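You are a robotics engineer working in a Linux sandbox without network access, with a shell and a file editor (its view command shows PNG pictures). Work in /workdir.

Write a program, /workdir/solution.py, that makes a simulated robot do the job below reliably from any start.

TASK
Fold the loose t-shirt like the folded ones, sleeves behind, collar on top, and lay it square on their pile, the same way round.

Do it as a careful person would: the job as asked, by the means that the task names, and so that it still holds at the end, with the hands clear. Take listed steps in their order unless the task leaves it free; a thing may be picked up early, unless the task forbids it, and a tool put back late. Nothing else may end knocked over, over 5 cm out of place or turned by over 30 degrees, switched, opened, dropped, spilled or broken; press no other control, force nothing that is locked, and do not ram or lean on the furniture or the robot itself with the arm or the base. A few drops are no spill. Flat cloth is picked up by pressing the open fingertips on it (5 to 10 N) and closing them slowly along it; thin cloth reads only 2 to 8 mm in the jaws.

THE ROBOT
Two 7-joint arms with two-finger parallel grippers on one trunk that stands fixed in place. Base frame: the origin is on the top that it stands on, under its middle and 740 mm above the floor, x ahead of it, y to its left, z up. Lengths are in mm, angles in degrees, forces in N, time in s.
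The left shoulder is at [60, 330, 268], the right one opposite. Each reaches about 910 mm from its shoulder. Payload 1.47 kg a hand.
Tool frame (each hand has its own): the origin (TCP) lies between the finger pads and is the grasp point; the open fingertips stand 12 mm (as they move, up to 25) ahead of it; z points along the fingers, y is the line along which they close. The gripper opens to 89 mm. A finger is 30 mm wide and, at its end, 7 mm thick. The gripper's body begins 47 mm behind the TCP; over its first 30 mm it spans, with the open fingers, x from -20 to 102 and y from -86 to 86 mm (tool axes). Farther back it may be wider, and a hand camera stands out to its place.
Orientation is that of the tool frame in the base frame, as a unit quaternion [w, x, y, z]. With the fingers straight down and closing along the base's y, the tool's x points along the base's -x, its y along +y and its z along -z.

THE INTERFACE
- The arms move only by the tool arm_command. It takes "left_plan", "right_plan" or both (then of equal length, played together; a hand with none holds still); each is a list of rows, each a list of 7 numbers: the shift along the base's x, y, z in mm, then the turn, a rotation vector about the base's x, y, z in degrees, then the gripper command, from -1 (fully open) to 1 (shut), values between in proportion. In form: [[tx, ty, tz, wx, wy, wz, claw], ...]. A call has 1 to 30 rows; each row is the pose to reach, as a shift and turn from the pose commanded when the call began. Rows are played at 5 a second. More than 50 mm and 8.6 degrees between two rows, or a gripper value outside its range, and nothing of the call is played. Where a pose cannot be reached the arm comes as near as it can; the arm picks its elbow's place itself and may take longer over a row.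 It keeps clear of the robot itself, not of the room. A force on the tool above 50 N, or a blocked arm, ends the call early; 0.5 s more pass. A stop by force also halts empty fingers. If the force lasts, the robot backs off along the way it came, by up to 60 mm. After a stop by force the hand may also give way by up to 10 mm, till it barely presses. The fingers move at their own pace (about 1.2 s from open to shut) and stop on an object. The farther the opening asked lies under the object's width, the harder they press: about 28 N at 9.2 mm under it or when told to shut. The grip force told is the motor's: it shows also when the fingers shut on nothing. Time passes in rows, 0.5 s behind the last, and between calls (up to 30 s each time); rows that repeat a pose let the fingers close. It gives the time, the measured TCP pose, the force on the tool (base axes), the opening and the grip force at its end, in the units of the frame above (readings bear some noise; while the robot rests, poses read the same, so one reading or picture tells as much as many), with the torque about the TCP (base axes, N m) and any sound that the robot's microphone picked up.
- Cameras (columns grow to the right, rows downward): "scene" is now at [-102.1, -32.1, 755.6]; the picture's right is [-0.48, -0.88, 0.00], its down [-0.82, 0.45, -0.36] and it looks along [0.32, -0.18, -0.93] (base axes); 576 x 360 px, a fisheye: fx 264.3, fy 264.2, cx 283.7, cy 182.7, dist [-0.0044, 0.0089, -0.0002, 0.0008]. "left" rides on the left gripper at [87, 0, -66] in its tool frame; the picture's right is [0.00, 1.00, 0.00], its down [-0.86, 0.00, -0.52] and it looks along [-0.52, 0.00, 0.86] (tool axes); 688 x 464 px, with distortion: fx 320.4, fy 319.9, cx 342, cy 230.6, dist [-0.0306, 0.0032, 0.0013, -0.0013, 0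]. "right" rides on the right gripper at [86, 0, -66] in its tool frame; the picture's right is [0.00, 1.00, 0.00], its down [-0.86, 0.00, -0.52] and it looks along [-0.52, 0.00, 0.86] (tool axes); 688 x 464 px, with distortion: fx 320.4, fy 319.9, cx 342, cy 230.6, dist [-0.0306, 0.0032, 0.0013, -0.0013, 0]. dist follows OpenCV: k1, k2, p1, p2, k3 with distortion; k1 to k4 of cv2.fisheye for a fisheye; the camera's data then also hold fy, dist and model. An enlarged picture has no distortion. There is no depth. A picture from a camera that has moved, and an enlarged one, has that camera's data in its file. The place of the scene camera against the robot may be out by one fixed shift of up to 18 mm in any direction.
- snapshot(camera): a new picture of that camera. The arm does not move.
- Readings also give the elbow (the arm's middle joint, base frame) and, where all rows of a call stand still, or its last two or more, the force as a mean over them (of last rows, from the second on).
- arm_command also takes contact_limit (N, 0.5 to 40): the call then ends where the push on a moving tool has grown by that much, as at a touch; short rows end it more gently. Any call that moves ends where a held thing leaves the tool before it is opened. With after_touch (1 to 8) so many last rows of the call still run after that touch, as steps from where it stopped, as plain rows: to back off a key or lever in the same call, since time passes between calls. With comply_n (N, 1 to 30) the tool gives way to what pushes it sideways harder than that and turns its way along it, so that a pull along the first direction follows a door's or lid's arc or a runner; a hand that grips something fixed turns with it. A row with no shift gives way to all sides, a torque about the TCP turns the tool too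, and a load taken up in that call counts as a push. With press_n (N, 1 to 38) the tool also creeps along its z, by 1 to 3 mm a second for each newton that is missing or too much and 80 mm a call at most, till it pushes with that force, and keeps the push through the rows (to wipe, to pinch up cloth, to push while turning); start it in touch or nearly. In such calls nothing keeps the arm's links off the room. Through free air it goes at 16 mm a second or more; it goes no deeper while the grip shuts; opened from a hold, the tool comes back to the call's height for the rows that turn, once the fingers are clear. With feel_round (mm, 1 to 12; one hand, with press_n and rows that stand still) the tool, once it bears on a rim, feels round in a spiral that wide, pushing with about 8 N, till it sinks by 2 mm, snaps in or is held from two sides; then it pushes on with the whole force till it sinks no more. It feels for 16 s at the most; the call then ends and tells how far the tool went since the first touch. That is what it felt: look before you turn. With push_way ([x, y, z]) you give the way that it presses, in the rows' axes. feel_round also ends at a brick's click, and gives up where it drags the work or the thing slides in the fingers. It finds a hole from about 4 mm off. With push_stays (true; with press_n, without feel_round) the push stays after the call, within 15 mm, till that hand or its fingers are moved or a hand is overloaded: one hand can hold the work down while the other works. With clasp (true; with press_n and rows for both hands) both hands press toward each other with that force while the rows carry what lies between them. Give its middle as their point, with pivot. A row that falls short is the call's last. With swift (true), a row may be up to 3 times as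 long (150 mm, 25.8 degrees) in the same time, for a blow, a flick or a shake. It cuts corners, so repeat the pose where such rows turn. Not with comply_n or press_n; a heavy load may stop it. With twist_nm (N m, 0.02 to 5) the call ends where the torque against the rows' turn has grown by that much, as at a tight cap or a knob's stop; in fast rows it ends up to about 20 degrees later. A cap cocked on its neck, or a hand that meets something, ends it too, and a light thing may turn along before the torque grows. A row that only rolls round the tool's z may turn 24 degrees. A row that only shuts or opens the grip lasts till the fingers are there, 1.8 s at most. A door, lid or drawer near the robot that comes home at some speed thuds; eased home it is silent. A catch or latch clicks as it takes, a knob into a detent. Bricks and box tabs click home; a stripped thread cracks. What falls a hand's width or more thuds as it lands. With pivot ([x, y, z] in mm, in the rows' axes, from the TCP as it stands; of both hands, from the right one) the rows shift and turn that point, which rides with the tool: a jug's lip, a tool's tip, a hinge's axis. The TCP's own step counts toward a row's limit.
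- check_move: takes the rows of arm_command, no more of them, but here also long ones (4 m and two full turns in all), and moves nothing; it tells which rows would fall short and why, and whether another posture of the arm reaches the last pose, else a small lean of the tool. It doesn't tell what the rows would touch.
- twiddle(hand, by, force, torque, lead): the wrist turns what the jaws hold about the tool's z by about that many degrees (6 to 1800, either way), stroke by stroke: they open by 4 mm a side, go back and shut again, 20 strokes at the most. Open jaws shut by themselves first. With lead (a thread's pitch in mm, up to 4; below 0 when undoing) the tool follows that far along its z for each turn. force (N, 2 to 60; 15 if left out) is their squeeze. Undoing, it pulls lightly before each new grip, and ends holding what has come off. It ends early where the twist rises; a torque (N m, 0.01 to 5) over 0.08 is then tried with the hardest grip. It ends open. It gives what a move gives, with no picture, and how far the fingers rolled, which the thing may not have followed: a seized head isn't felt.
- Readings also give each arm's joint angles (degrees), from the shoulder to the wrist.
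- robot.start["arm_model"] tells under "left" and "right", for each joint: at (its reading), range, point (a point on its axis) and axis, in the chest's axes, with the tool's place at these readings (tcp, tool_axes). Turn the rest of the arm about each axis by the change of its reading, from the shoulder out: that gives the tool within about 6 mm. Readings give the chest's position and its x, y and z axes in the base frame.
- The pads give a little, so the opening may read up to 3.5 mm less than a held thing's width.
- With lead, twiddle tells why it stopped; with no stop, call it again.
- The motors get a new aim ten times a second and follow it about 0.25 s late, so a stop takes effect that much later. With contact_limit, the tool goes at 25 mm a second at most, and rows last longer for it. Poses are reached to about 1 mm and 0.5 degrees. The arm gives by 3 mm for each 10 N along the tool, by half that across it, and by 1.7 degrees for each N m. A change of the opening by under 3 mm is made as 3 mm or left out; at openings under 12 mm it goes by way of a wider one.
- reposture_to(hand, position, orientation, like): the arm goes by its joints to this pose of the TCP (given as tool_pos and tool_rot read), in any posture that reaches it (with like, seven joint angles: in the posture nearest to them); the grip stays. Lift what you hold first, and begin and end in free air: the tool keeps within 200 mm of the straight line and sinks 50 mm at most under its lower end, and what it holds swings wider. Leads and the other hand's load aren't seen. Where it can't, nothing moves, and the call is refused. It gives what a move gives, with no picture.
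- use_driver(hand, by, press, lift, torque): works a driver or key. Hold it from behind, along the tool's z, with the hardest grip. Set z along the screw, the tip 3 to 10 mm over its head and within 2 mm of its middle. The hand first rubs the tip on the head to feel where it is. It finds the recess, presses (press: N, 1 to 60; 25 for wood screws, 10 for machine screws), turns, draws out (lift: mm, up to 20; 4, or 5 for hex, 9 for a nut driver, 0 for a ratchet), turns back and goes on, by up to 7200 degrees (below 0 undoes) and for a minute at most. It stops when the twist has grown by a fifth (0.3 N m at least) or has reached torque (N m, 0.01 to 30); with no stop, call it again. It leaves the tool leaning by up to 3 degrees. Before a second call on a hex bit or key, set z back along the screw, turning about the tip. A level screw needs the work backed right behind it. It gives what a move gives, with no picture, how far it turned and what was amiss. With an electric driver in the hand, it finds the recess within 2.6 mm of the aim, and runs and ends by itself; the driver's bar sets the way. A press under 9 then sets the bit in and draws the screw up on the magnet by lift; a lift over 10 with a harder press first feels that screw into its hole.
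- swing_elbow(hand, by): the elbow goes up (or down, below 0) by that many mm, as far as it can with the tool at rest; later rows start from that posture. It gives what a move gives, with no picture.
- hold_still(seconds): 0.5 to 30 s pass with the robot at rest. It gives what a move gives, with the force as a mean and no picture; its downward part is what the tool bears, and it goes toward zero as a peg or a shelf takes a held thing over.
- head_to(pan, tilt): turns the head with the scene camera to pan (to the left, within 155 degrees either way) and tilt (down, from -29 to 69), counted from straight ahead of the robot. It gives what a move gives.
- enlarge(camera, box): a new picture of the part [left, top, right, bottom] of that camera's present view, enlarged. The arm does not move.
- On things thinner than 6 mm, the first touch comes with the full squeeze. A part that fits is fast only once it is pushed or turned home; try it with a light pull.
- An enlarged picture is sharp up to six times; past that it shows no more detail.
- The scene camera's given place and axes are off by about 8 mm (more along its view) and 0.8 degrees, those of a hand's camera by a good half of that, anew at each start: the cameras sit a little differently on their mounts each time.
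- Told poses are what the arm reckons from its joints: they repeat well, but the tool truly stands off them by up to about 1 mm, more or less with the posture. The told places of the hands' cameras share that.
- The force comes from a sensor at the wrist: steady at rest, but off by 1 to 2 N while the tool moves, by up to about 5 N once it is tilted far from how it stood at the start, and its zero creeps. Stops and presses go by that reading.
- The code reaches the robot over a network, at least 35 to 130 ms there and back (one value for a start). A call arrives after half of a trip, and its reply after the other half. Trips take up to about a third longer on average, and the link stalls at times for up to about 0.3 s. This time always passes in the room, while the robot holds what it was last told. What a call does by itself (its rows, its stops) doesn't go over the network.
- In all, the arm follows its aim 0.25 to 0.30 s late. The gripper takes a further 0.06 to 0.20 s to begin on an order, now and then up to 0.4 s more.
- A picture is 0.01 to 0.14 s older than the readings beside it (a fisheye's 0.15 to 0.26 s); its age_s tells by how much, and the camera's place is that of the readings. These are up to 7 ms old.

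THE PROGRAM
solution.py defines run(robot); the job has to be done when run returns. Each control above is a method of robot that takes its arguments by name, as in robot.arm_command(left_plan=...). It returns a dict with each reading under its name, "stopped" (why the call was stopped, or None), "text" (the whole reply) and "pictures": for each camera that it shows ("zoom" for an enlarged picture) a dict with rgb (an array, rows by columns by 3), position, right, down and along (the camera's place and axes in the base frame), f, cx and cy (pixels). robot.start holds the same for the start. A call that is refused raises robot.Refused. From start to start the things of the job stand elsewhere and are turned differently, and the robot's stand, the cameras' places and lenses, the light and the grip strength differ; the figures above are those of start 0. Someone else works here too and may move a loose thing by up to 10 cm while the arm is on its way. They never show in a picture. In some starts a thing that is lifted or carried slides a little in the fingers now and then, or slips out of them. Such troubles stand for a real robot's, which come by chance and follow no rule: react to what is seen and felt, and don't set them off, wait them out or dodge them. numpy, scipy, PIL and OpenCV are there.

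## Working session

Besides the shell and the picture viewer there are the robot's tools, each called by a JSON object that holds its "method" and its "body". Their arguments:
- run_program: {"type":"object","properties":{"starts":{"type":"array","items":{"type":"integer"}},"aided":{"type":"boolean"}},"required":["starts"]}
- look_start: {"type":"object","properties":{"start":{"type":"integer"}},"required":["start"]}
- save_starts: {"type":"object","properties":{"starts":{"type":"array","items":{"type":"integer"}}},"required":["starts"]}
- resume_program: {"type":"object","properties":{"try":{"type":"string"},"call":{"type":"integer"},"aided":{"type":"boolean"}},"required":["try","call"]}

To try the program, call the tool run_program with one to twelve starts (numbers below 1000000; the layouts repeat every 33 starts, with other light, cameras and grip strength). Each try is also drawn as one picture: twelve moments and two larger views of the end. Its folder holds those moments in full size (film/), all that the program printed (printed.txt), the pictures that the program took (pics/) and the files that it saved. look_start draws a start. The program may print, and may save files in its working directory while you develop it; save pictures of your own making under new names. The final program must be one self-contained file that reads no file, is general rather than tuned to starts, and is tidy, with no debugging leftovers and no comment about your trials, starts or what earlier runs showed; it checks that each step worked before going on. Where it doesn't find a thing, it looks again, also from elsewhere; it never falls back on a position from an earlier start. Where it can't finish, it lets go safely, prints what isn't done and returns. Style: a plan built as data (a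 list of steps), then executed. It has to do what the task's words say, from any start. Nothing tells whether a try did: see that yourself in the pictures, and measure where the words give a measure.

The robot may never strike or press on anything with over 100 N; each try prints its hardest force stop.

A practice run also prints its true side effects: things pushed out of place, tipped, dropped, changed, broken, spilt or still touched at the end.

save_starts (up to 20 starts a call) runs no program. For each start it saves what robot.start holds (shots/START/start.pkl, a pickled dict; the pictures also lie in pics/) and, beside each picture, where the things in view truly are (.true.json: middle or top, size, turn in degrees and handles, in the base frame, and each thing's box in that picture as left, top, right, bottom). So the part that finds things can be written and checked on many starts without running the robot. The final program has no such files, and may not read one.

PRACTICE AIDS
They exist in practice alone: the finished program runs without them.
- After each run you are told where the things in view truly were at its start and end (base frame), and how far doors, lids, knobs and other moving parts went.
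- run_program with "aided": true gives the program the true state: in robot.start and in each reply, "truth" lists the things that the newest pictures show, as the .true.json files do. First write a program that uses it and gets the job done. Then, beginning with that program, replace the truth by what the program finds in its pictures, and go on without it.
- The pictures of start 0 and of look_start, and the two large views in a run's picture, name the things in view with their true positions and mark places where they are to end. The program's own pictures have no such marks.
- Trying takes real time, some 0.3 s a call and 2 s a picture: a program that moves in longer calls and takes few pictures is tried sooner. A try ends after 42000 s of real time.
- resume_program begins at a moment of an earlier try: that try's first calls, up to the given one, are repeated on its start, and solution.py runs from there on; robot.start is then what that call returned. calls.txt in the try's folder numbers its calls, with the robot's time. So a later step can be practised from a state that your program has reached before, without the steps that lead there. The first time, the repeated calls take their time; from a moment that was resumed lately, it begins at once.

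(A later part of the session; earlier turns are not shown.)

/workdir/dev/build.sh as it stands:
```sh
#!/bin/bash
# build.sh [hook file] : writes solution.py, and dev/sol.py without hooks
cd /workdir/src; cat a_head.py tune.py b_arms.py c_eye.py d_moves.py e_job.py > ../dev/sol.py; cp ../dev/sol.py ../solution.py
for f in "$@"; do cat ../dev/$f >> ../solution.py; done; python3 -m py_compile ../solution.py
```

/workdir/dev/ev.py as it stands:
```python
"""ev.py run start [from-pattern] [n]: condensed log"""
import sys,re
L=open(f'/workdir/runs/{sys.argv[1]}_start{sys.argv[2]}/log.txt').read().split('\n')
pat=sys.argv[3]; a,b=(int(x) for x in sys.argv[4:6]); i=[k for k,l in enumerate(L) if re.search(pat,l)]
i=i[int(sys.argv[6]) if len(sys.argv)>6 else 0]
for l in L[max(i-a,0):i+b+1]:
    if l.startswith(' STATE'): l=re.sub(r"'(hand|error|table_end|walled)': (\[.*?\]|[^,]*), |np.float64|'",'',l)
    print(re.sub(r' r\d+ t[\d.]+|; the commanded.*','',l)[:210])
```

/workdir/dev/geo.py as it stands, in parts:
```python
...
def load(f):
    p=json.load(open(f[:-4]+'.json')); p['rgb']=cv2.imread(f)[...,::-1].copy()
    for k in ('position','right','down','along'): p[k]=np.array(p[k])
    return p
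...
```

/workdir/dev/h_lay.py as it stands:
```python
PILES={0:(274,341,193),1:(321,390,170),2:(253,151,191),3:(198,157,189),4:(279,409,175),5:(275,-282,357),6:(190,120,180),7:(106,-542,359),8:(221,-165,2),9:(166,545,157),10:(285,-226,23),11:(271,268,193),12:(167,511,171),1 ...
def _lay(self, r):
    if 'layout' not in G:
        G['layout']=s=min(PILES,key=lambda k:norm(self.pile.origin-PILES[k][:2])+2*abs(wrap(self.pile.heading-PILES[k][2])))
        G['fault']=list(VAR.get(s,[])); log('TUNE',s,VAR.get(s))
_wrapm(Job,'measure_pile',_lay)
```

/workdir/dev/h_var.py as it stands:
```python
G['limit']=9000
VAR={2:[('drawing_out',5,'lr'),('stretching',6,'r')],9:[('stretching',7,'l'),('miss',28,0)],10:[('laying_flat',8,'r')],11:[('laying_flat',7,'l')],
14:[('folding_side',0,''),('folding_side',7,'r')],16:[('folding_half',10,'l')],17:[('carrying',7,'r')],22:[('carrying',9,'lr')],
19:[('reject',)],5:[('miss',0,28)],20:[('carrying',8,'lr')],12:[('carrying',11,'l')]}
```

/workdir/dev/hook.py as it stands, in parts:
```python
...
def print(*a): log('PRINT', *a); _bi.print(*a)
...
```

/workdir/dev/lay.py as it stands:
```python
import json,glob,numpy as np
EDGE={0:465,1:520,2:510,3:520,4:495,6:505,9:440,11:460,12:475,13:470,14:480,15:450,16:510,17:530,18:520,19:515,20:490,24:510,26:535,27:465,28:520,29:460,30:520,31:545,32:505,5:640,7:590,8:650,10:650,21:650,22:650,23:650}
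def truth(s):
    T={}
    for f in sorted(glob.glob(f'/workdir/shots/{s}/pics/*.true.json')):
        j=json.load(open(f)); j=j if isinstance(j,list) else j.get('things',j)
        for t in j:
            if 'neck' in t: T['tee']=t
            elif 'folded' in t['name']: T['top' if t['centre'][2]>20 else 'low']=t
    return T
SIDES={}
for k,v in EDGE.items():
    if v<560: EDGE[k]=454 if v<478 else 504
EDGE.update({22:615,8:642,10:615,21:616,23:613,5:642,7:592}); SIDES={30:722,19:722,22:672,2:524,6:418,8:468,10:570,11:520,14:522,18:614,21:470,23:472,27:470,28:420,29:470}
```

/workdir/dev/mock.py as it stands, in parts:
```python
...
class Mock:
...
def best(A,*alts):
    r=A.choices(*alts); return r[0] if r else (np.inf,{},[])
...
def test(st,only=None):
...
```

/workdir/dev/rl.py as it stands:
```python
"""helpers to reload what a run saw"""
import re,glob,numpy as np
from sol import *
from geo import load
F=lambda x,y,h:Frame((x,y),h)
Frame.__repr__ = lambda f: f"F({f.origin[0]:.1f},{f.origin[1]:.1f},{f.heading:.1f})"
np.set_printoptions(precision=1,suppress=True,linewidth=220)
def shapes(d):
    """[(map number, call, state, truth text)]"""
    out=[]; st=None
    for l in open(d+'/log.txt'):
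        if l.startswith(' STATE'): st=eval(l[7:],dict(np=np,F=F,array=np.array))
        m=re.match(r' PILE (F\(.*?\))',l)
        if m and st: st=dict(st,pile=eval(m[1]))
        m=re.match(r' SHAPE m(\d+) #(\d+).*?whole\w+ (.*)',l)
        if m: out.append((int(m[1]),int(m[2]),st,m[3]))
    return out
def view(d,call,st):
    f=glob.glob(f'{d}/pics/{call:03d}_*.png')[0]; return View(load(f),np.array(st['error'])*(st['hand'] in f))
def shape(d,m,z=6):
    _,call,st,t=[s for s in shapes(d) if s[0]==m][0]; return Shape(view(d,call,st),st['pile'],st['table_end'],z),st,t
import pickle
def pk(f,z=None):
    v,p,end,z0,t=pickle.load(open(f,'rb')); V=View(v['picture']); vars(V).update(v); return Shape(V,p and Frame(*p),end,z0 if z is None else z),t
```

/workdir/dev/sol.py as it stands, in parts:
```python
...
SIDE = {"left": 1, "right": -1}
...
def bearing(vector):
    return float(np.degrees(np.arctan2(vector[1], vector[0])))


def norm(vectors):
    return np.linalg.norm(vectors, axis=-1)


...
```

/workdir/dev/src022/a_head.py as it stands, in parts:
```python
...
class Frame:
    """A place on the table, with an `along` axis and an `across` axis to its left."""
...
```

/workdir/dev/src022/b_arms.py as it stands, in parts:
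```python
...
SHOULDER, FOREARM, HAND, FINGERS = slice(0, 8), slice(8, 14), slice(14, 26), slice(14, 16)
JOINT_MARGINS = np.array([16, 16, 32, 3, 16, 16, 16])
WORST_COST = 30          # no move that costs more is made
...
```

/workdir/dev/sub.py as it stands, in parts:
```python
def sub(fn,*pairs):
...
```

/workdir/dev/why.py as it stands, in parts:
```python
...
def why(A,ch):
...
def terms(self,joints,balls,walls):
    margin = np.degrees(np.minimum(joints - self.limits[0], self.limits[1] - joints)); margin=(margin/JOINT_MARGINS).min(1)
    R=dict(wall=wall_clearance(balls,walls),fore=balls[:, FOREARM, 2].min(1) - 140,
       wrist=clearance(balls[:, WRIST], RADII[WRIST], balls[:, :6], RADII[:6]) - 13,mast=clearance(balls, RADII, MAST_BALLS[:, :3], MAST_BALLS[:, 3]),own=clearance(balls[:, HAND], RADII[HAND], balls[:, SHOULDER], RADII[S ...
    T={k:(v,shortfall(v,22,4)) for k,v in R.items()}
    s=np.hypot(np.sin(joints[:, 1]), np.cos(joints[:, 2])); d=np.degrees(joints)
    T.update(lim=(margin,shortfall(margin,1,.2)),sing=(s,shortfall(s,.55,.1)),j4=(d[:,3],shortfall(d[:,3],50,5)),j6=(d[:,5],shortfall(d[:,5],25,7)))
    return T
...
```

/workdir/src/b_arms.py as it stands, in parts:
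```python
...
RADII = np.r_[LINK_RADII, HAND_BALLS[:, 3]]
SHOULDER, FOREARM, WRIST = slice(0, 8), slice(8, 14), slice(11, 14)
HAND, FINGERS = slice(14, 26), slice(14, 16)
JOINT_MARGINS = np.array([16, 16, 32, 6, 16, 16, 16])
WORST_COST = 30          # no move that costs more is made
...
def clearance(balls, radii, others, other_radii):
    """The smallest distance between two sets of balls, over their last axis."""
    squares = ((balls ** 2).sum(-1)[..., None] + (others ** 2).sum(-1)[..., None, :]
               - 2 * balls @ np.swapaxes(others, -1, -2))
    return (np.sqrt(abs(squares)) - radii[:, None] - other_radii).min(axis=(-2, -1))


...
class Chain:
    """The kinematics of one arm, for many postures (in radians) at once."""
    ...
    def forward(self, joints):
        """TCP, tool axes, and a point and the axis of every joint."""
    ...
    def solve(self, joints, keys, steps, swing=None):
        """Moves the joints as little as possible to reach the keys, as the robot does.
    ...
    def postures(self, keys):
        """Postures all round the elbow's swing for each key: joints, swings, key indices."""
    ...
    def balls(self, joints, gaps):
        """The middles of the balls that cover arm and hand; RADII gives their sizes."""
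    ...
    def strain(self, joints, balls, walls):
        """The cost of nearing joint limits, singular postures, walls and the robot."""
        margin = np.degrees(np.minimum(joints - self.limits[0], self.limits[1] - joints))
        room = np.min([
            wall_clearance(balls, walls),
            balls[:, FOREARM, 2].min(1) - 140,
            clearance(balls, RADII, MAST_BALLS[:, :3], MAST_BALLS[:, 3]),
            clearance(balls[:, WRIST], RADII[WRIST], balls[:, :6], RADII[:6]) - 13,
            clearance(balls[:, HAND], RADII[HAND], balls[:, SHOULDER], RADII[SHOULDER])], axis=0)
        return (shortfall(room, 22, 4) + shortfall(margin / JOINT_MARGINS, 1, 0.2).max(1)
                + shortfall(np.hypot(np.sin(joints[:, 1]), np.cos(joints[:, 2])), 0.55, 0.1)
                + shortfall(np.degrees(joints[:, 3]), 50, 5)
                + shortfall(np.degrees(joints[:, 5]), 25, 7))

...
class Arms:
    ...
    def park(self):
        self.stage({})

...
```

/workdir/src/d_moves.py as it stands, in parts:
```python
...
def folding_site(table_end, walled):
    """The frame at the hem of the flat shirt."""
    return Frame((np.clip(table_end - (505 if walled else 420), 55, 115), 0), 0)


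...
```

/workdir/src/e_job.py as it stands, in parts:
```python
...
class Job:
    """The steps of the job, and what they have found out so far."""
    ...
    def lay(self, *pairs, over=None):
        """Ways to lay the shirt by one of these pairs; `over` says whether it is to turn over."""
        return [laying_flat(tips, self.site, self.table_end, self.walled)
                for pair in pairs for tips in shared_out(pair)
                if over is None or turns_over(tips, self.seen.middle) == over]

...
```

```bash
tail -33 /tmp/bash_jobs.1000/cca146793aa1/stdout; cat /tmp/bash_jobs.1000/cca146793aa1/stderr
```

```text
     16  stopped in row N (right hand): the force on the tool changed by as much as was asked; the commanded pose now lies on th
 0 (274,341)193>(315,355)188* site(55,0) tail(350,130) lay:11/7.3 tiplay:8/3.0 sidelay:8/3.0 flip:12/4.3/3.0 turn:7/3.0 hflip:22/7.3 hturn:7/3.0 hflip:11/3.0/3.0 hturn:7/3.0 carry:7/1.6/3.3
 1 (321,390)170>(321,385)172 site(84,0) tail(370,150) lay:7/3.0/3.0 flip:17/7.3 hflip:16/3.0/3.0 hflip:16/3.0/3.0 carry:8/2.2
 2 (253,151)191>(315,355)188* site(84,0) tail(370,130) lay:7/3.0/3.0 flip:17/7.3 hflip:16/3.0/3.0 hflip:16/3.0/3.0 carry:8/1.6/3.3
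 3 (198,157)189>(315,355)188* site(84,0) tail(370,130) flip:9/4.3/3.0 hflip:17/3.0/3.0 hflip:8/3.0/3.0 carry:8/1.6/3.3
 4 (279,409)175>(315,385)175 site(84,0) tail(370,150) flip:9/3.0/4.3 hflip:8/3.0/3.0 hflip:17/3.0/3.0 carry:6/1.8/2.2
 5 (275,-282)357>(315,-345)357* site(115,0) tail(370,270) farlay:9/4.3/4.3 flip:12/4.3s hflip:12/3.0 hflip:11/3.0 down:7/1.2/2.6
 6 (190,120)180>(315,340)180* site(84,0) tail(390,110) lay:7/3.0/3.0 flip:17/7.3 hflip:16/3.0/3.0 hflip:17/3.0/3.0 carry:6/2.2 off:10ls
 7 (106,-542)359>(315,-385)359 site(87,0) tail(370,150) sidelay:7/3.0 farlay:9/4.3/4.3 half:11/4.9/3.0 flip:13/3.0/4.3s hflip:22/3.0/7.3s hturn:8/3.0 hflip:22/7.3s/3.0 hturn:8/3.0 down:7/2.6/1.2
 8 (221,-165)2>(315,-343)2* site(115,0) tail(390,290) farlay:9/4.3/4.3 flip:12/4.3s hflip:11/3.0 hflip:11/3.0 down:7/1.2/2.6
 9 (166,545)157>(315,385)172 site(55,0) tail(350,190) draw:14l/10.0 str:7 lay:21/7.3/7.3 tiplay:8/3.0 sidelay:8/3.0 farlay:7 flip:22/3.0/4.3 turn:7/3.0 hflip:22/7.3 hturn:7/3.0 fflip:6 hflip:22/7.3 hturn:7/3.0 fflip:7 carry:6/2.2
10 (285,-226)23>(315,-355)8* site(110,0) tail(370,270) sidelay:7/3.0 farlay:9/4.3/4.3 half:7/3.0/3.0 flip:13/4.3s hflip:14/4.3/4.3 fflip:7/3.0 hflip:14/4.3/4.3 fflip:6/3.0 carry:7/2.5
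11 (271,268)193>(315,355)188* site(55,0) tail(350,130) str:6 lay:21/7.3/7.3 tiplay:8/3.0 sidelay:8/3.0 farlay:7 flip:22/4.3/3.0 turn:7/3.0 hflip:22/7.3 hturn:7/3.0 fflip:6 hflip:22/7.3 hturn:7/3.0 fflip:6 carry:8/1.6/3.3
12 (167,511)171>(315,385)172 site(55,0) tail(350,190) str:7 lay:21/7.3/7.3 tiplay:8/3.0 sidelay:8/3.0 farlay:7 flip:22/3.0/4.3 turn:7/3.0 hflip:22/7.3 hturn:7/3.0 fflip:6 hflip:22/7.3 hturn:7/3.0 fflip:6 carry:6/2.2
13 (185,550)160>(315,385)172 site(55,0) tail(350,190) draw:7r/5.4 str:7 lay:21/7.3/7.3 tiplay:8/3.0 sidelay:8/3.0 farlay:7 flip:22/4.3/3.0 turn:7/3.0 hflip:22/7.3 hturn:7/3.0 fflip:6 hflip:22/7.3 hturn:7/3.0 fflip:6 carry:6/2.2
14 (259,145)176>(315,347)176* site(84,0) tail(390,110) lay:9/3.0/3.0 flip:17/7.3 hflip:16/3.0/3.0 hflip:17/3.0/3.0 carry:6/2.2 off:9ls
15 (169,523)198>(315,385)188 site(55,0) tail(350,190) str:7 lay:21/7.3/7.3 tiplay:8/3.0 sidelay:8/3.0 farlay:7 flip:22/4.3/3.0 turn:7/3.0 hflip:22/7.3 hturn:7/3.0 fflip:6 hflip:22/7.3 hturn:7/3.0 fflip:6 carry:8/1.6/3.3 down:inf!!!
16 (321,382)184>(321,382)184 site(84,0) tail(370,150) flip:9/3.0/4.3 hflip:8/3.0/3.0 hflip:17/3.0/3.0 carry:8/2.9/3.3 down:7/1.4
17 (318,222)161>(318,355)172* site(84,0) tail(370,130) flip:9/4.3/3.0 hflip:17/3.0/3.0 hflip:8/3.0/3.0 carry:7/2.2
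18 (275,258)152>(315,363)167* site(84,0) tail(370,130) lay:7/3.0/3.0 flip:17/7.3 hflip:16/3.0/3.0 hflip:16/3.0/3.0 carry:8/2.2 down:7/1.9/1.8
19 (252,482)175>(315,385)175 site(84,0) tail(370,150) flip:9/3.0/4.3 hflip:8/3.0/3.0 hflip:17/3.0/3.0 carry:6/1.8/2.2
20 (212,513)167>(315,385)172 site(84,0) tail(370,150) draw:6r/4.0 lay:10/3.0/3.0 flip:17/7.3 hflip:17/3.0/3.0 hflip:16/3.0/3.0 carry:8/2.2
21 (217,-117)27>(315,-361)12* site(111,0) tail(370,270) sidelay:7/3.0 farlay:9/4.3/4.3 half:7/3.0/3.0 flip:12/4.3s hflip:14/4.3/4.3 fflip:7/3.0 hflip:14/4.3/4.3 fflip:7/3.0 carry:7/3.4/1.6 down:18/1.2/1.2
22 (273,-402)347>(315,-385)352 site(110,0) tail(370,210) sidelay:7/3.0 farlay:9/4.3/4.3 half:8/3.0/3.0 flip:13/4.3s hflip:15/4.3/4.3 fflip:7/3.0 hflip:15/4.3/4.3 fflip:7/3.0 carry:6/3.0/1.2 down:10/2.6/2.6
23 (219,-143)16>(315,-355)8* site(108,0) tail(370,270) sidelay:7/3.0 farlay:9/4.3/4.3 half:7/3.0/3.0 flip:13/4.3s hflip:inf!!! fflip:6/3.0 hflip:inf!!! fflip:6/3.0 carry:7/2.5
24 (300,341)158>(315,355)172* site(84,0) tail(370,130) lay:7/3.0/3.0 flip:17/7.3 hflip:16/3.0/3.0 hflip:16/3.0/3.0 carry:8/2.2
26 (295,279)179>(315,341)179* site(84,0) tail(390,110) flip:9/4.3/3.0 hflip:17/3.0/3.0 hflip:8/3.0/3.0 carry:6/2.2 off:10ls
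27 (266,210)200>(315,355)188* site(55,0) tail(350,130) str:6 lay:21/7.3/7.3 tiplay:8/3.0 sidelay:8/3.0 farlay:8 flip:22/4.3/3.0 turn:7/3.0 hflip:22/7.3 hturn:7/3.0 fflip:6 hflip:22/7.3 hturn:7/3.0 fflip:7 carry:8/1.6/3.3
28 (233,68)165>(315,355)172* site(84,0) tail(370,130) lay:7/3.0/3.0 flip:17/7.3 hflip:16/3.0/3.0 hflip:16/3.0/3.0 carry:8/2.2
29 (216,169)188>(315,355)188* site(55,0) tail(350,130) str:6 lay:21/7.3/7.3 tiplay:8/3.0 sidelay:8/3.0 farlay:7 flip:22/3.0/4.3 turn:7/3.0 hflip:22/7.3 hturn:7/3.0 fflip:6 hflip:22/7.3 hturn:7/3.0 fflip:6 carry:8/1.6/3.3
30 (281,512)214>(315,385)199 site(84,0) tail(370,150) lay:7/3.0/3.0 flip:17/7.3 hflip:16/3.0/3.0 hflip:16/3.0/3.0 carry:11/1.2/4.5 down:inf!!!
31 (237,141)171>(315,355)172* site(84,0) tail(370,130) lay:7/3.0/3.0 flip:17/7.3 hflip:16/3.0/3.0 hflip:16/3.0/3.0 carry:8/2.2
32 (265,154)160>(315,355)172* site(84,0) tail(370,130) lay:7/3.0/3.0 flip:17/7.3 hflip:16/3.0/3.0 hflip:16/3.0/3.0 carry:8/2.2

real	12m28.309s
user	24m23.055s
sys	0m4.942s
```

```bash
cd /workdir/dev; ls ../shots | tr '\n' ' '; cat > t.py <<'E'
import re,glob,pickle
from rl import *
st=pickle.load(open('/workdir/shots/0/start.pkl','rb'))
for s in (0,1,2,3,5,10,20):
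    st=pickle.load(open(f'/workdir/shots/{s}/start.pkl','rb')); o=[]
    for h,k in (('left',[128,146,52,42,0,0,45]),('left',[126,142,52,237,0,0,45]),('right',[134,-135,52,-48,0,0,45]),('right',[84,-138,52,-228,0,0,45]),('left',[94,124,52,42,0,0,45]),('left',[175,118,52,54,0,0,45]),('left',[192,139,52,54,0,0,45])):
        c=Chain(h,st); r=[]
        for z in (52,25,0):
            k[2]=z; c.limits[1][3]=np.radians(200); j,sw,i=c.postures(np.array([k],float)); r.append(np.degrees(j[:,3]).__mod__(360).max() if len(j) else np.nan)
        o.append(np.round(r,1))
    print(s,*o)
E
python3 t.py
```

```text
0 1 10 11 12 13 14 15 16 17 18 19 2 20 21 22 23 24 26 27 28 29 3 30 31 32 33 34 37 4 49 5 52 57 6 63 66 67 7 70 8 82 85 9 90 96 0 [179.6 179.4 180. ] [179.9 180.  179.3] [179.1 179.2 178.8] [179.1 179.  179.3] [179.  179.2 178.8] [173.2 174.5 174.9] [174.8 176.2 176.7]
1 [179.6 179.4 179.9] [179.9 179.9 179.2] [179.1 179.3 178.9] [179.2 179.  179.3] [179.  179.2 178.8] [173.1 174.4 174.9] [174.8 176.1 176.6]
2 [179.6 179.4 179.9] [179.9 180.  179.3] [179.1 179.3 178.9] [179.2 179.  179.3] [179.  179.2 178.8] [173.1 174.4 174.9] [174.8 176.1 176.6]
3 [179.7 179.5 180. ] [180.  180.  179.3] [179.1 179.3 178.8] [179.1 180.  179.3] [179.1 179.2 178.8] [173.2 174.5 175. ] [174.8 176.2 176.7]
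5 [179.7 179.5 180. ] [179.9 180.  179.3] [179.1 179.2 178.8] [179.1 180.  179.3] [179.1 179.2 178.8] [173.2 174.5 175. ] [174.8 176.2 176.7]
10 [179.6 179.4 180. ] [179.9 180.  179.3] [179.  179.2 178.8] [179.1 180.  179.3] [179.1 179.2 178.8] [173.2 174.5 174.9] [174.8 176.2 176.7]
20 [179.6 179.4 180. ] [180.  180.  179.3] [179.1 179.3 178.8] [179.2 179.  179.3] [179.1 179.2 178.8] [173.2 174.5 174.9] [174.8 176.2 176.7]
```

```bash
cd /workdir/dev; cat > t.py <<'E'
import re,glob,pickle
from rl import *
st=pickle.load(open('/workdir/shots/10/start.pkl','rb'))
for h,q,p in (('left',[55,-50,24,181,24,50,96],[128,147,78]),('left',[-93,48,156,180,-24,48,-37],[125,142,77]),('right',[-91,46,151,178,-28,48,136],[134,-136,77]),('right',[-95,36,154,180,-26,36,133],[134,-135,51]),('left',[104,-47,-34,178,-33,49,144],[94,125,77]),('right',[-82,53,156,180,-24,53,-34],[84,-138,86]),('left',[71,-32,-13,173,-10,39,122],[175,118,78])):
    c=Chain(h,st); t,R,pts,ax=c.forward(np.radians([q])); yaw=bearing(R[0][:,0]); j,e=c.solve(np.radians([q]),np.array([[*p[:2],p[2]-25,yaw,0,0,45]]),5)
    print(h,q,t[0]-p,np.degrees(j[0]),norm(pts[0,5]-pts[0,1]))
E
python3 t.py; python3 ev.py 022 142 "fell short" 12 0 | head -8
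```

```text
left [55, -50, 24, 181, 24, 50, 96] [-3.1  4.2 -3.8] [ 54.6 -50.2  23.6 180.6  23.8  49.7  95.6] 134.02962241152093
left [-93, 48, 156, 180, -24, 48, -37] [-2.4 -1.2 -0.6] [-93.6  48.4 155.7 180.  -24.3  48.4 -37.6] 139.12471554356594
right [-91, 46, 151, 178, -28, 48, 136] [-0.6 -0.8  0.9] [-91.1  45.7 150.9 178.1 -28.2  47.4 136. ] 149.17207919282373
right [-95, 36, 154, 180, -26, 36, 133] [-0.1 -1.3 -1.1] [-94.7  35.9 154.  179.7 -25.8  36.2 133.1] 138.91697915629595
left [104, -47, -34, 178, -33, 49, 144] [-1.2  2.  -1.9] [103.9 -47.2 -34.1 177.7 -33.   49.1 143.7] 149.3999712389522
right [-82, 53, 156, 180, -24, 53, -34] [2.  0.4 0.3] [-81.7  53.2 156.3 180.2 -23.8  53.  -33.6] 138.91633180964809
left [71, -32, -13, 173, -10, 39, 122] [-0.3  1.1 -0.4] [ 70.9 -31.9 -12.3 172.9 -10.4  38.8 122.8] 175.25884745706458
 SHAPE m8 #137 mid[284.3  -7.1] area127224 upTrue wholeTrue ([[101, -138, 2], [276, -208, 2], [534, -20, 11], [121, 161, 7]], [364.0, 172.0, 4.0], 0.84, 37.0)
 plan _run_code spread cost 2.9 l:pc0.0,swnan,k[128, 146, 130, 42, 0, 0] r:pc0.0,swnan,k[399, 142, 130, -48, 0, 0]
  #138 repo l[129,147,156] F[0.2,-0.2,-0.3] g32.4 q[26,-75,41,169,39,83,75] 
  #139 repo r[399,142,155] F[-0.3,-0.8,-0.4] g88.3 q[24,30,38,95,-21,62,115] 
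  #140 arm_ l[129,147,156] F[0.1,-0.4,-0.2] g45.1 q[26,-75,40,169,39,83,75] r[399,142,155] F[0.0,-0.6,-0.5] g45.6 q[24,30,38,95,-20,62,116] 
  #141 arm_ l[128,147,78] F[-0.6,-0.5,-0.2] g45.1 q[55,-50,24,181,24,50,96] r[398,142,76] F[-0.4,-0.8,-0.6] g45.6 q[26,36,34,99,-25,52,118] 
  #142 arm_ l[128,147,73] F[0.0,-0.2,-0.1] g45.1 q[55,-49,24,181,24,48,96] r[398,142,51] F[-0.3,-0.7,-0.3] g45.6 q[27,39,33,100,-27,49,119] 
  #143 arm_ l[128,147,73] F[-0.4,-0.3,-0.1] g45.1 q[55,-49,24,181,24,48,96] r[398,142,48] F[0.1,-0.6,-0.1] g45.6 q[27,39,32,100,-27,49,120] 
```

```bash
cd /workdir/dev; cat > t.py <<'E'
from sub import sub
sub('src/b_arms.py',("[16, 16, 32, 6, 16","[16, 16, 32, 3, 16"),
("""            balls[:, FOREARM, 2].min(1) - 140,
""","""            balls[:, FOREARM, 2].min(1) - 140,
            norm(balls[:, -1] - balls[:, 3]) - 194,
"""))
sub('dev/why.py',("mast=clearance(","near=norm(balls[:, -1] - balls[:, 3]) - 194,mast=clearance("))
E
python3 t.py; bash build.sh; export OMP_NUM_THREADS=1 OPENBLAS_NUM_THREADS=1; (python3 mock.py 9 2 7 23 > m1.txt &  V=15 python3 mock.py 15 30 21 down carry > m2.txt; python3 mock.py 3 6 28 29 31 8 21 slide back >> m2.txt; wait); cat m1.txt m2.txt
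```

```text
 9 (166,545)157>(315,385)172 site(55,0) tail(350,190) draw:14l/10.0 str:7 lay:16/3.0/7.3 flip:19/3.0/4.3 hflip:18/7.3 hflip:18/7.3 carry:6/2.2
 2 (253,151)191>(315,355)188* site(84,0) tail(370,130) lay:7/3.0/3.0 flip:17/7.3 hflip:16/3.0/3.0 hflip:16/3.0/3.0 carry:8/1.6/3.3
 7 (106,-542)359>(315,-385)359 site(87,0) tail(370,150) sidelay:7/3.0 farlay:9/4.3/4.3 half:11/4.9/3.0 flip:13/3.0/4.3s hflip:22/3.0/7.3s hturn:8/3.0 hflip:22/7.3s/3.0 hturn:8/3.0 down:7/2.6/1.2
23 (219,-143)16>(315,-355)8* site(108,0) tail(370,270) sidelay:7/3.0 farlay:9/4.3/4.3 half:7/3.0/3.0 flip:13/3.0/4.3s hflip:inf!!! fflip:6/3.0 hflip:inf!!! fflip:6/3.0 carry:7/2.5
15 (169,523)198>(315,385)188 site(55,0) tail(350,190) carry:8/1.6/3.3 down:50/1.9/1.8s!!! 
   left c6.7 swnan yaw98 pc1.9 q0[ 29. -25. -43. 139. -29.  62. 101.]: wall=13.9(c4 key6)
   right c43.0 sw-0 yaw-82 pc1.8 q0[-103.  -67.  114.   39.   70.   85.  124.]: j4=22.7(c30 key5) | err=2.7(c7 key5) | mast=0.7(c28 key6) | sing=0.4(c1 key7 q[-47. -26.  88. 101.  39.  74. 119.])

30 (281,512)214>(315,385)199 site(84,0) tail(370,150) carry:11/1.2/4.5 down:inf!!!
21 (217,-117)27>(315,-361)12* site(111,0) tail(370,270) carry:7/3.4/1.6 down:18/1.2/1.2 
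   left c11.2 swnan yaw102 pc1.2 q0[ 99.  38. -32.  74.  21.  69. 169.]: lim=0.4(c9 key0 q[ 99.  38. -32.  74.  21.  69. 169.])
   right c1.9 swnan yaw-78 pc1.2 q0[  6. -64. -36. 159. -28.  83.  71.]: 
   apart 19 row0/65 balls 17,3

 3 (198,157)189>(315,355)188* site(84,0) tail(370,130)
 6 (190,120)180>(315,340)180* site(84,0) tail(390,110)
28 (233,68)165>(315,355)172* site(84,0) tail(370,130)
29 (216,169)188>(315,355)188* site(55,0) tail(350,130)
31 (237,141)171>(315,355)172* site(84,0) tail(370,130)
 8 (221,-165)2>(315,-343)2* site(115,0) tail(390,290)
21 (217,-117)27>(315,-361)12* site(111,0) tail(370,270)
```

```bash
cd /workdir/dev; export OMP_NUM_THREADS=1; V=5 python3 mock.py 9 2 lay; cat > t.py <<'E'
import re,glob,pickle,collections
from rl import *
st=pickle.load(open('/workdir/shots/10/start.pkl','rb')); C={h[0]:Chain(h,st) for h in SIDE}
R=[]
for f in glob.glob('/workdir/runs/0[12][0-9]_start*/log.txt'):
    for l in open(f):
        if l.startswith('  #'):
            for h,p,q in re.findall(r' ([lr])(\[[-\d,]*\]) F.*?q(\[.*?\])',l): R.append((f[14:-8],l.split()[0]+l.split()[1],h,p,eval(q)))
out=[]
for h in 'lr':
    r=[x for x in R if x[2]==h]; b=C[h].balls(np.radians([x[4] for x in r]),[40]*len(r))
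    g=norm(b[:,11:14,None]-b[:,None,:6])-RADII[11:14,None]-RADII[:6]
    out+=[(gg.min(),np.unravel_index(gg.argmin(),gg.shape),x) for gg,x in zip(g,r) if gg.min()<32]
seen=set(); print(len(R),len(out))
for g,i,x in sorted(out,key=lambda o:o[0]):
    k=(x[0],x[2],i)
    if k not in seen and len(seen)<36: seen.add(k); print('%.0f'%g,(11+int(i[0]),int(i[1])),*x)
E
python3 t.py
```

```text
 9 (166,545)157>(315,385)172 site(55,0) tail(350,190) lay:16/3.0/7.3 
   left c7.9 swnan yaw-135 pc3.0 q0[ 82. -41. -12. 163. -23.  67. -51.]: 
   right c7.8 swnan yaw105 pc7.3 q0[ 65. -33.   0. 158. -10.  67. -35.]: 

 2 (253,151)191>(315,355)188* site(84,0) tail(370,130) lay:7/3.0/3.0 
   left c3.6 swnan yaw-135 pc3.0 q0[ 75. -37. -14. 161. -25.  63. -58.]: 
   right c3.6 swnan yaw135 pc3.0 q0[ 75. -37. -14. 161. -25.  63. -58.]: 

16777 159
1 (11, 5) 017_start6 #259arm_ r [364,-308,24] [-76, -52, 91, 156, 74, 56, 49]
5 (11, 3) 018_start15 #43arm_ l [16,502,73] [-12, 109, -108, 174, 79, 130, 15]
8 (11, 5) 021_start99 #27arm_ l [280,340,51] [-72, -52, 76, 162, 56, 69, -34]
8 (11, 5) 020_start7 #42arm_ r [369,-269,27] [-71, -34, 92, 156, 60, 41, 54]
9 (11, 5) 020_start28 #51arm_ r [382,-310,23] [-81, -50, 94, 153, 72, 53, 44]
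11 (11, 5) 016_start22 #44arm_ r [351,-204,28] [-59, -35, 92, 155, 60, 42, 55]
11 (11, 5) 022_start142 #65arm_ r [276,-170,77] [-24, -51, 69, 163, 58, 59, -138]
12 (11, 5) 022_start137 #66arm_ r [255,-169,77] [-15, -51, 64, 167, 56, 58, -133]
12 (11, 3) 019_start0 #7arm_ l [274,341,53] [128, 58, -112, 174, 65, 61, -122]
13 (11, 5) 018_start30 #51arm_ r [386,-324,28] [-84, -35, 94, 154, 60, 42, 34]
15 (11, 5) 020_start22 #55arm_ r [278,-168,25] [-22, -20, 70, 167, 45, 27, -135]
15 (11, 5) 020_start21 #90arm_ r [269,-158,26] [-18, -21, 70, 167, 45, 28, -132]
15 (11, 5) 022_start149 #54arm_ r [386,-309,23] [-83, -34, 96, 153, 60, 40, 41]
18 (11, 5) 021_start105 #48arm_ r [393,-307,26] [-82, -56, 94, 150, 74, 59, 33]
23 (11, 3) 022_start142 #113arm_ r [117,-130,26] [60, -26, 24, 181, 25, 25, 110]
24 (11, 3) 016_start11 #29arm_ r [82,-59,31] [67, -11, 10, 170, 73, 29, -135]
24 (11, 5) 022_start154 #43arm_ r [377,-199,29] [-67, -38, 96, 150, 61, 44, 69]
24 (11, 3) 022_start142 #141arm_ l [128,147,78] [55, -50, 24, 181, 24, 50, 96]
25 (11, 3) 021_start106 #101arm_ r [87,-96,48] [62, -30, 32, 178, 34, 28, 150]
25 (11, 3) 020_start4 #126arm_ l [278,408,52] [112, 45, -116, 172, 58, 49, -62]
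26 (11, 3) 019_start15 #27arm_ l [219,465,49] [-56, -36, 26, 180, 26, 35, 72]
28 (11, 3) 022_start144 #159arm_ l [166,506,50] [-73, -36, 24, 180, 24, 36, -82]
28 (13, 4) 021_start129 #25arm_ l [246,174,26] [-75, 62, 95, 168, -79, 64, 56]
28 (13, 4) 021_start112 #49arm_ r [242,-167,26] [-74, 58, 96, 168, -77, 60, -46]
28 (11, 4) 018_start9 #30arm_ l [100,220,31] [-98, 25, 148, 176, -6, 53, 22]
28 (11, 5) 020_start10 #63arm_ r [261,-164,26] [-9, -19, 60, 169, 40, 26, -119]
29 (13, 4) 018_start11 #98arm_ r [211,-222,30] [-52, 60, 99, 168, -74, 90, 1]
29 (11, 5) 021_start107 #92arm_ r [260,-159,25] [-8, -18, 60, 169, 39, 25, -127]
30 (13, 4) 022_start144 #53arm_ r [214,-161,71] [-64, 110, 102, 168, -82, 112, -40]
30 (11, 5) 016_start11 #40arm_ r [321,-366,29] [-56, -19, 59, 169, 39, 27, 50]
31 (13, 4) 016_start21 #127arm_ r [364,-356,99] [-134, 67, 104, 168, -75, 51, 101]
32 (11, 3) 019_start9 #33arm_ l [219,490,46] [-68, -30, 33, 177, 31, 32, 20]
```

```bash
cd /workdir/dev; sed -i 's/slice(11, 14)/slice(12, 14)/' ../src/b_arms.py; bash build.sh; export OMP_NUM_THREADS=1 OPENBLAS_NUM_THREADS=1; (python3 mock.py 9 2 7 23 > m1.txt &  V=15 python3 mock.py 15 30 21 0 11 27 29 down > m2.txt; wait); cat m1.txt m2.txt
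```

```text
 9 (166,545)157>(315,385)172 site(55,0) tail(350,190) draw:14l/10.0 str:7 lay:16/3.0/7.3 flip:19/3.0/4.3 hflip:18/7.3 hflip:18/7.3 carry:6/2.2
 2 (253,151)191>(315,355)188* site(84,0) tail(370,130) lay:7/3.0/3.0 flip:17/7.3 hflip:16/3.0/3.0 hflip:16/3.0/3.0 carry:8/1.6/3.3
 7 (106,-542)359>(315,-385)359 site(87,0) tail(370,150) sidelay:7/3.0 farlay:9/4.3/4.3 half:11/4.9/3.0 flip:13/3.0/4.3s hflip:22/3.0/7.3s hturn:8/3.0 hflip:22/7.3s/3.0 hturn:8/3.0 down:7/2.6/1.2
23 (219,-143)16>(315,-355)8* site(108,0) tail(370,270) sidelay:7/3.0 farlay:9/4.3/4.3 half:7/3.0/3.0 flip:13/3.0/4.3s hflip:inf!!! fflip:6/3.0 hflip:inf!!! fflip:6/3.0 carry:7/2.5
15 (169,523)198>(315,385)188 site(55,0) tail(350,190) down:50/1.9/1.8s!!! 
   left c6.7 swnan yaw98 pc1.9 q0[ 29. -25. -43. 139. -29.  62. 101.]: wall=13.9(c4 key6)
   right c43.0 sw-0 yaw-82 pc1.8 q0[-103.  -67.  114.   39.   70.   85.  124.]: j4=22.7(c30 key5) | err=2.7(c7 key5) | mast=0.7(c28 key6) | sing=0.4(c1 key7 q[-47. -26.  88. 101.  39.  74. 119.])

30 (281,512)214>(315,385)199 site(84,0) tail(370,150) down:inf!!!
21 (217,-117)27>(315,-361)12* site(111,0) tail(370,270) down:17/4.5s/1.2 
   left c11.0 sw-20 yaw102 pc4.5 q0[-70. -31. 140.  92.  26.  50. 164.]: lim=0.7(c2 key0 q[-70. -31. 140.  92.  26.  50. 164.]) | sing=0.4(c1 key7 q[-21. -17.  71. 113.  35.  55. 133.])
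   right c1.9 swnan yaw-78 pc1.2 q0[  6. -64. -36. 159. -28.  83.  71.]: 
   apart 20 row0/65 balls 17,3

 0 (274,341)193>(315,355)188* site(55,0) tail(350,130)
11 (271,268)193>(315,355)188* site(55,0) tail(350,130)
27 (266,210)200>(315,355)188* site(55,0) tail(350,130)
29 (216,169)188>(315,355)188* site(55,0) tail(350,130)
```

```bash
cd /workdir/dev; export OMP_NUM_THREADS=1; (cd src022; cat a_head.py tune.py b_arms.py c_eye.py d_moves.py e_job.py > /tmp/old_sol.py); cat > t.py <<'E'
import sys; sys.argv=['x']
from mock import *
sys.path.insert(0,'/tmp'); import old_sol
new=Chain.strain
for f in (old_sol.Chain.strain,new):
    Chain.strain=f; test(9,['lay'])
J=Job(Mock(9)); A=J.arms; park(A); J.table_end=454; J.site=folding_site(454,False); sol.WORST_COST=1000
o=J.lay([Frame((179,s*152),s*135) for s in (1,-1)])[0]
for k in (0,3):
    c,ch,w=best(A,{'left':o['left'][k:k+1]}); print(why(A,ch) if ch else c)
E
python3 t.py
```

```text
 9 (166,545)157>(315,385)172 site(55,0) tail(350,190) lay:14
 9 (166,545)157>(315,385)172 site(55,0) tail(350,190) lay:16/3.0/7.3
   left c43.2 swnan yaw-135 pc0.0 q0[ 65. -48. -10. 167.  -9.  61. -72.]: 
   left c43.8 swnan yaw45 pc0.0 q0[ 65. -48. -10. 167.  -9.  61. 108.]: 
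```

```bash
cd /workdir/dev; export OMP_NUM_THREADS=1; cat > t.py <<'E'
import sys; sys.argv=['x']
from mock import *
J=Job(Mock(9)); A=J.arms; park(A); J.table_end=454; J.site=folding_site(454,False); sol.WORST_COST=1000
o=J.lay([Frame((179,s*152),s*135) for s in (1,-1)])[0]
c,ch,w=best(A,{'left':o['left'][:1]}); C=ch['left']; print(C.cost, C.path.keys[:5]); print(norm(C.balls[:,-1]-C.balls[:,3])[:14]); print(repr(why(A,ch)))
E
python3 t.py; grep -n "R=dict" -A2 why.py
```

```text
43.226954434341906 [array([192., 139., 130., 225.,  -0.,  -0.,  45.]), array([192., 139.,  52., 225.,  -0.,  -0.,  45.]), array([192., 139.,   0., 225.,  -0.,  -0.,  45.]), array([192., 139.,   0., 225.,  -0.,  -0.,   0.]), array([315., 127., 425., 225.,   0.,   0.,   0.])]
[275. 256. 242. 236. 232. 232. 246. 265. 288. 314. 344. 375. 408. 442.]
'   left c43.2 swnan yaw-135 pc0.0 q0[ 65. -48. -10. 167.  -9.  61. -72.]: '
20:    R=dict(wall=wall_clearance(balls,walls),fore=balls[:, FOREARM, 2].min(1) - 140,
21-       wrist=clearance(balls[:, WRIST], RADII[WRIST], balls[:, :6], RADII[:6]) - 13,near=norm(balls[:, -1] - balls[:, 3]) - 194,mast=clearance(balls, RADII, MAST_BALLS[:, :3], MAST_BALLS[:, 3]),own=clearance(balls[:, HAND], RADII[HAND], balls[:, SHOULDER], RADII[SHOULDER]))
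22-    T={k:(v,shortfall(v,22,4)) for k,v in R.items()}
```

```bash
cd /workdir/dev; sed -i "s/G\['limit'\]=9000/G['limit']=10000/" h_var.py; bash build.sh hook.py h_lay.py h_fault.py h_var.py
```

```text
(no output)
```

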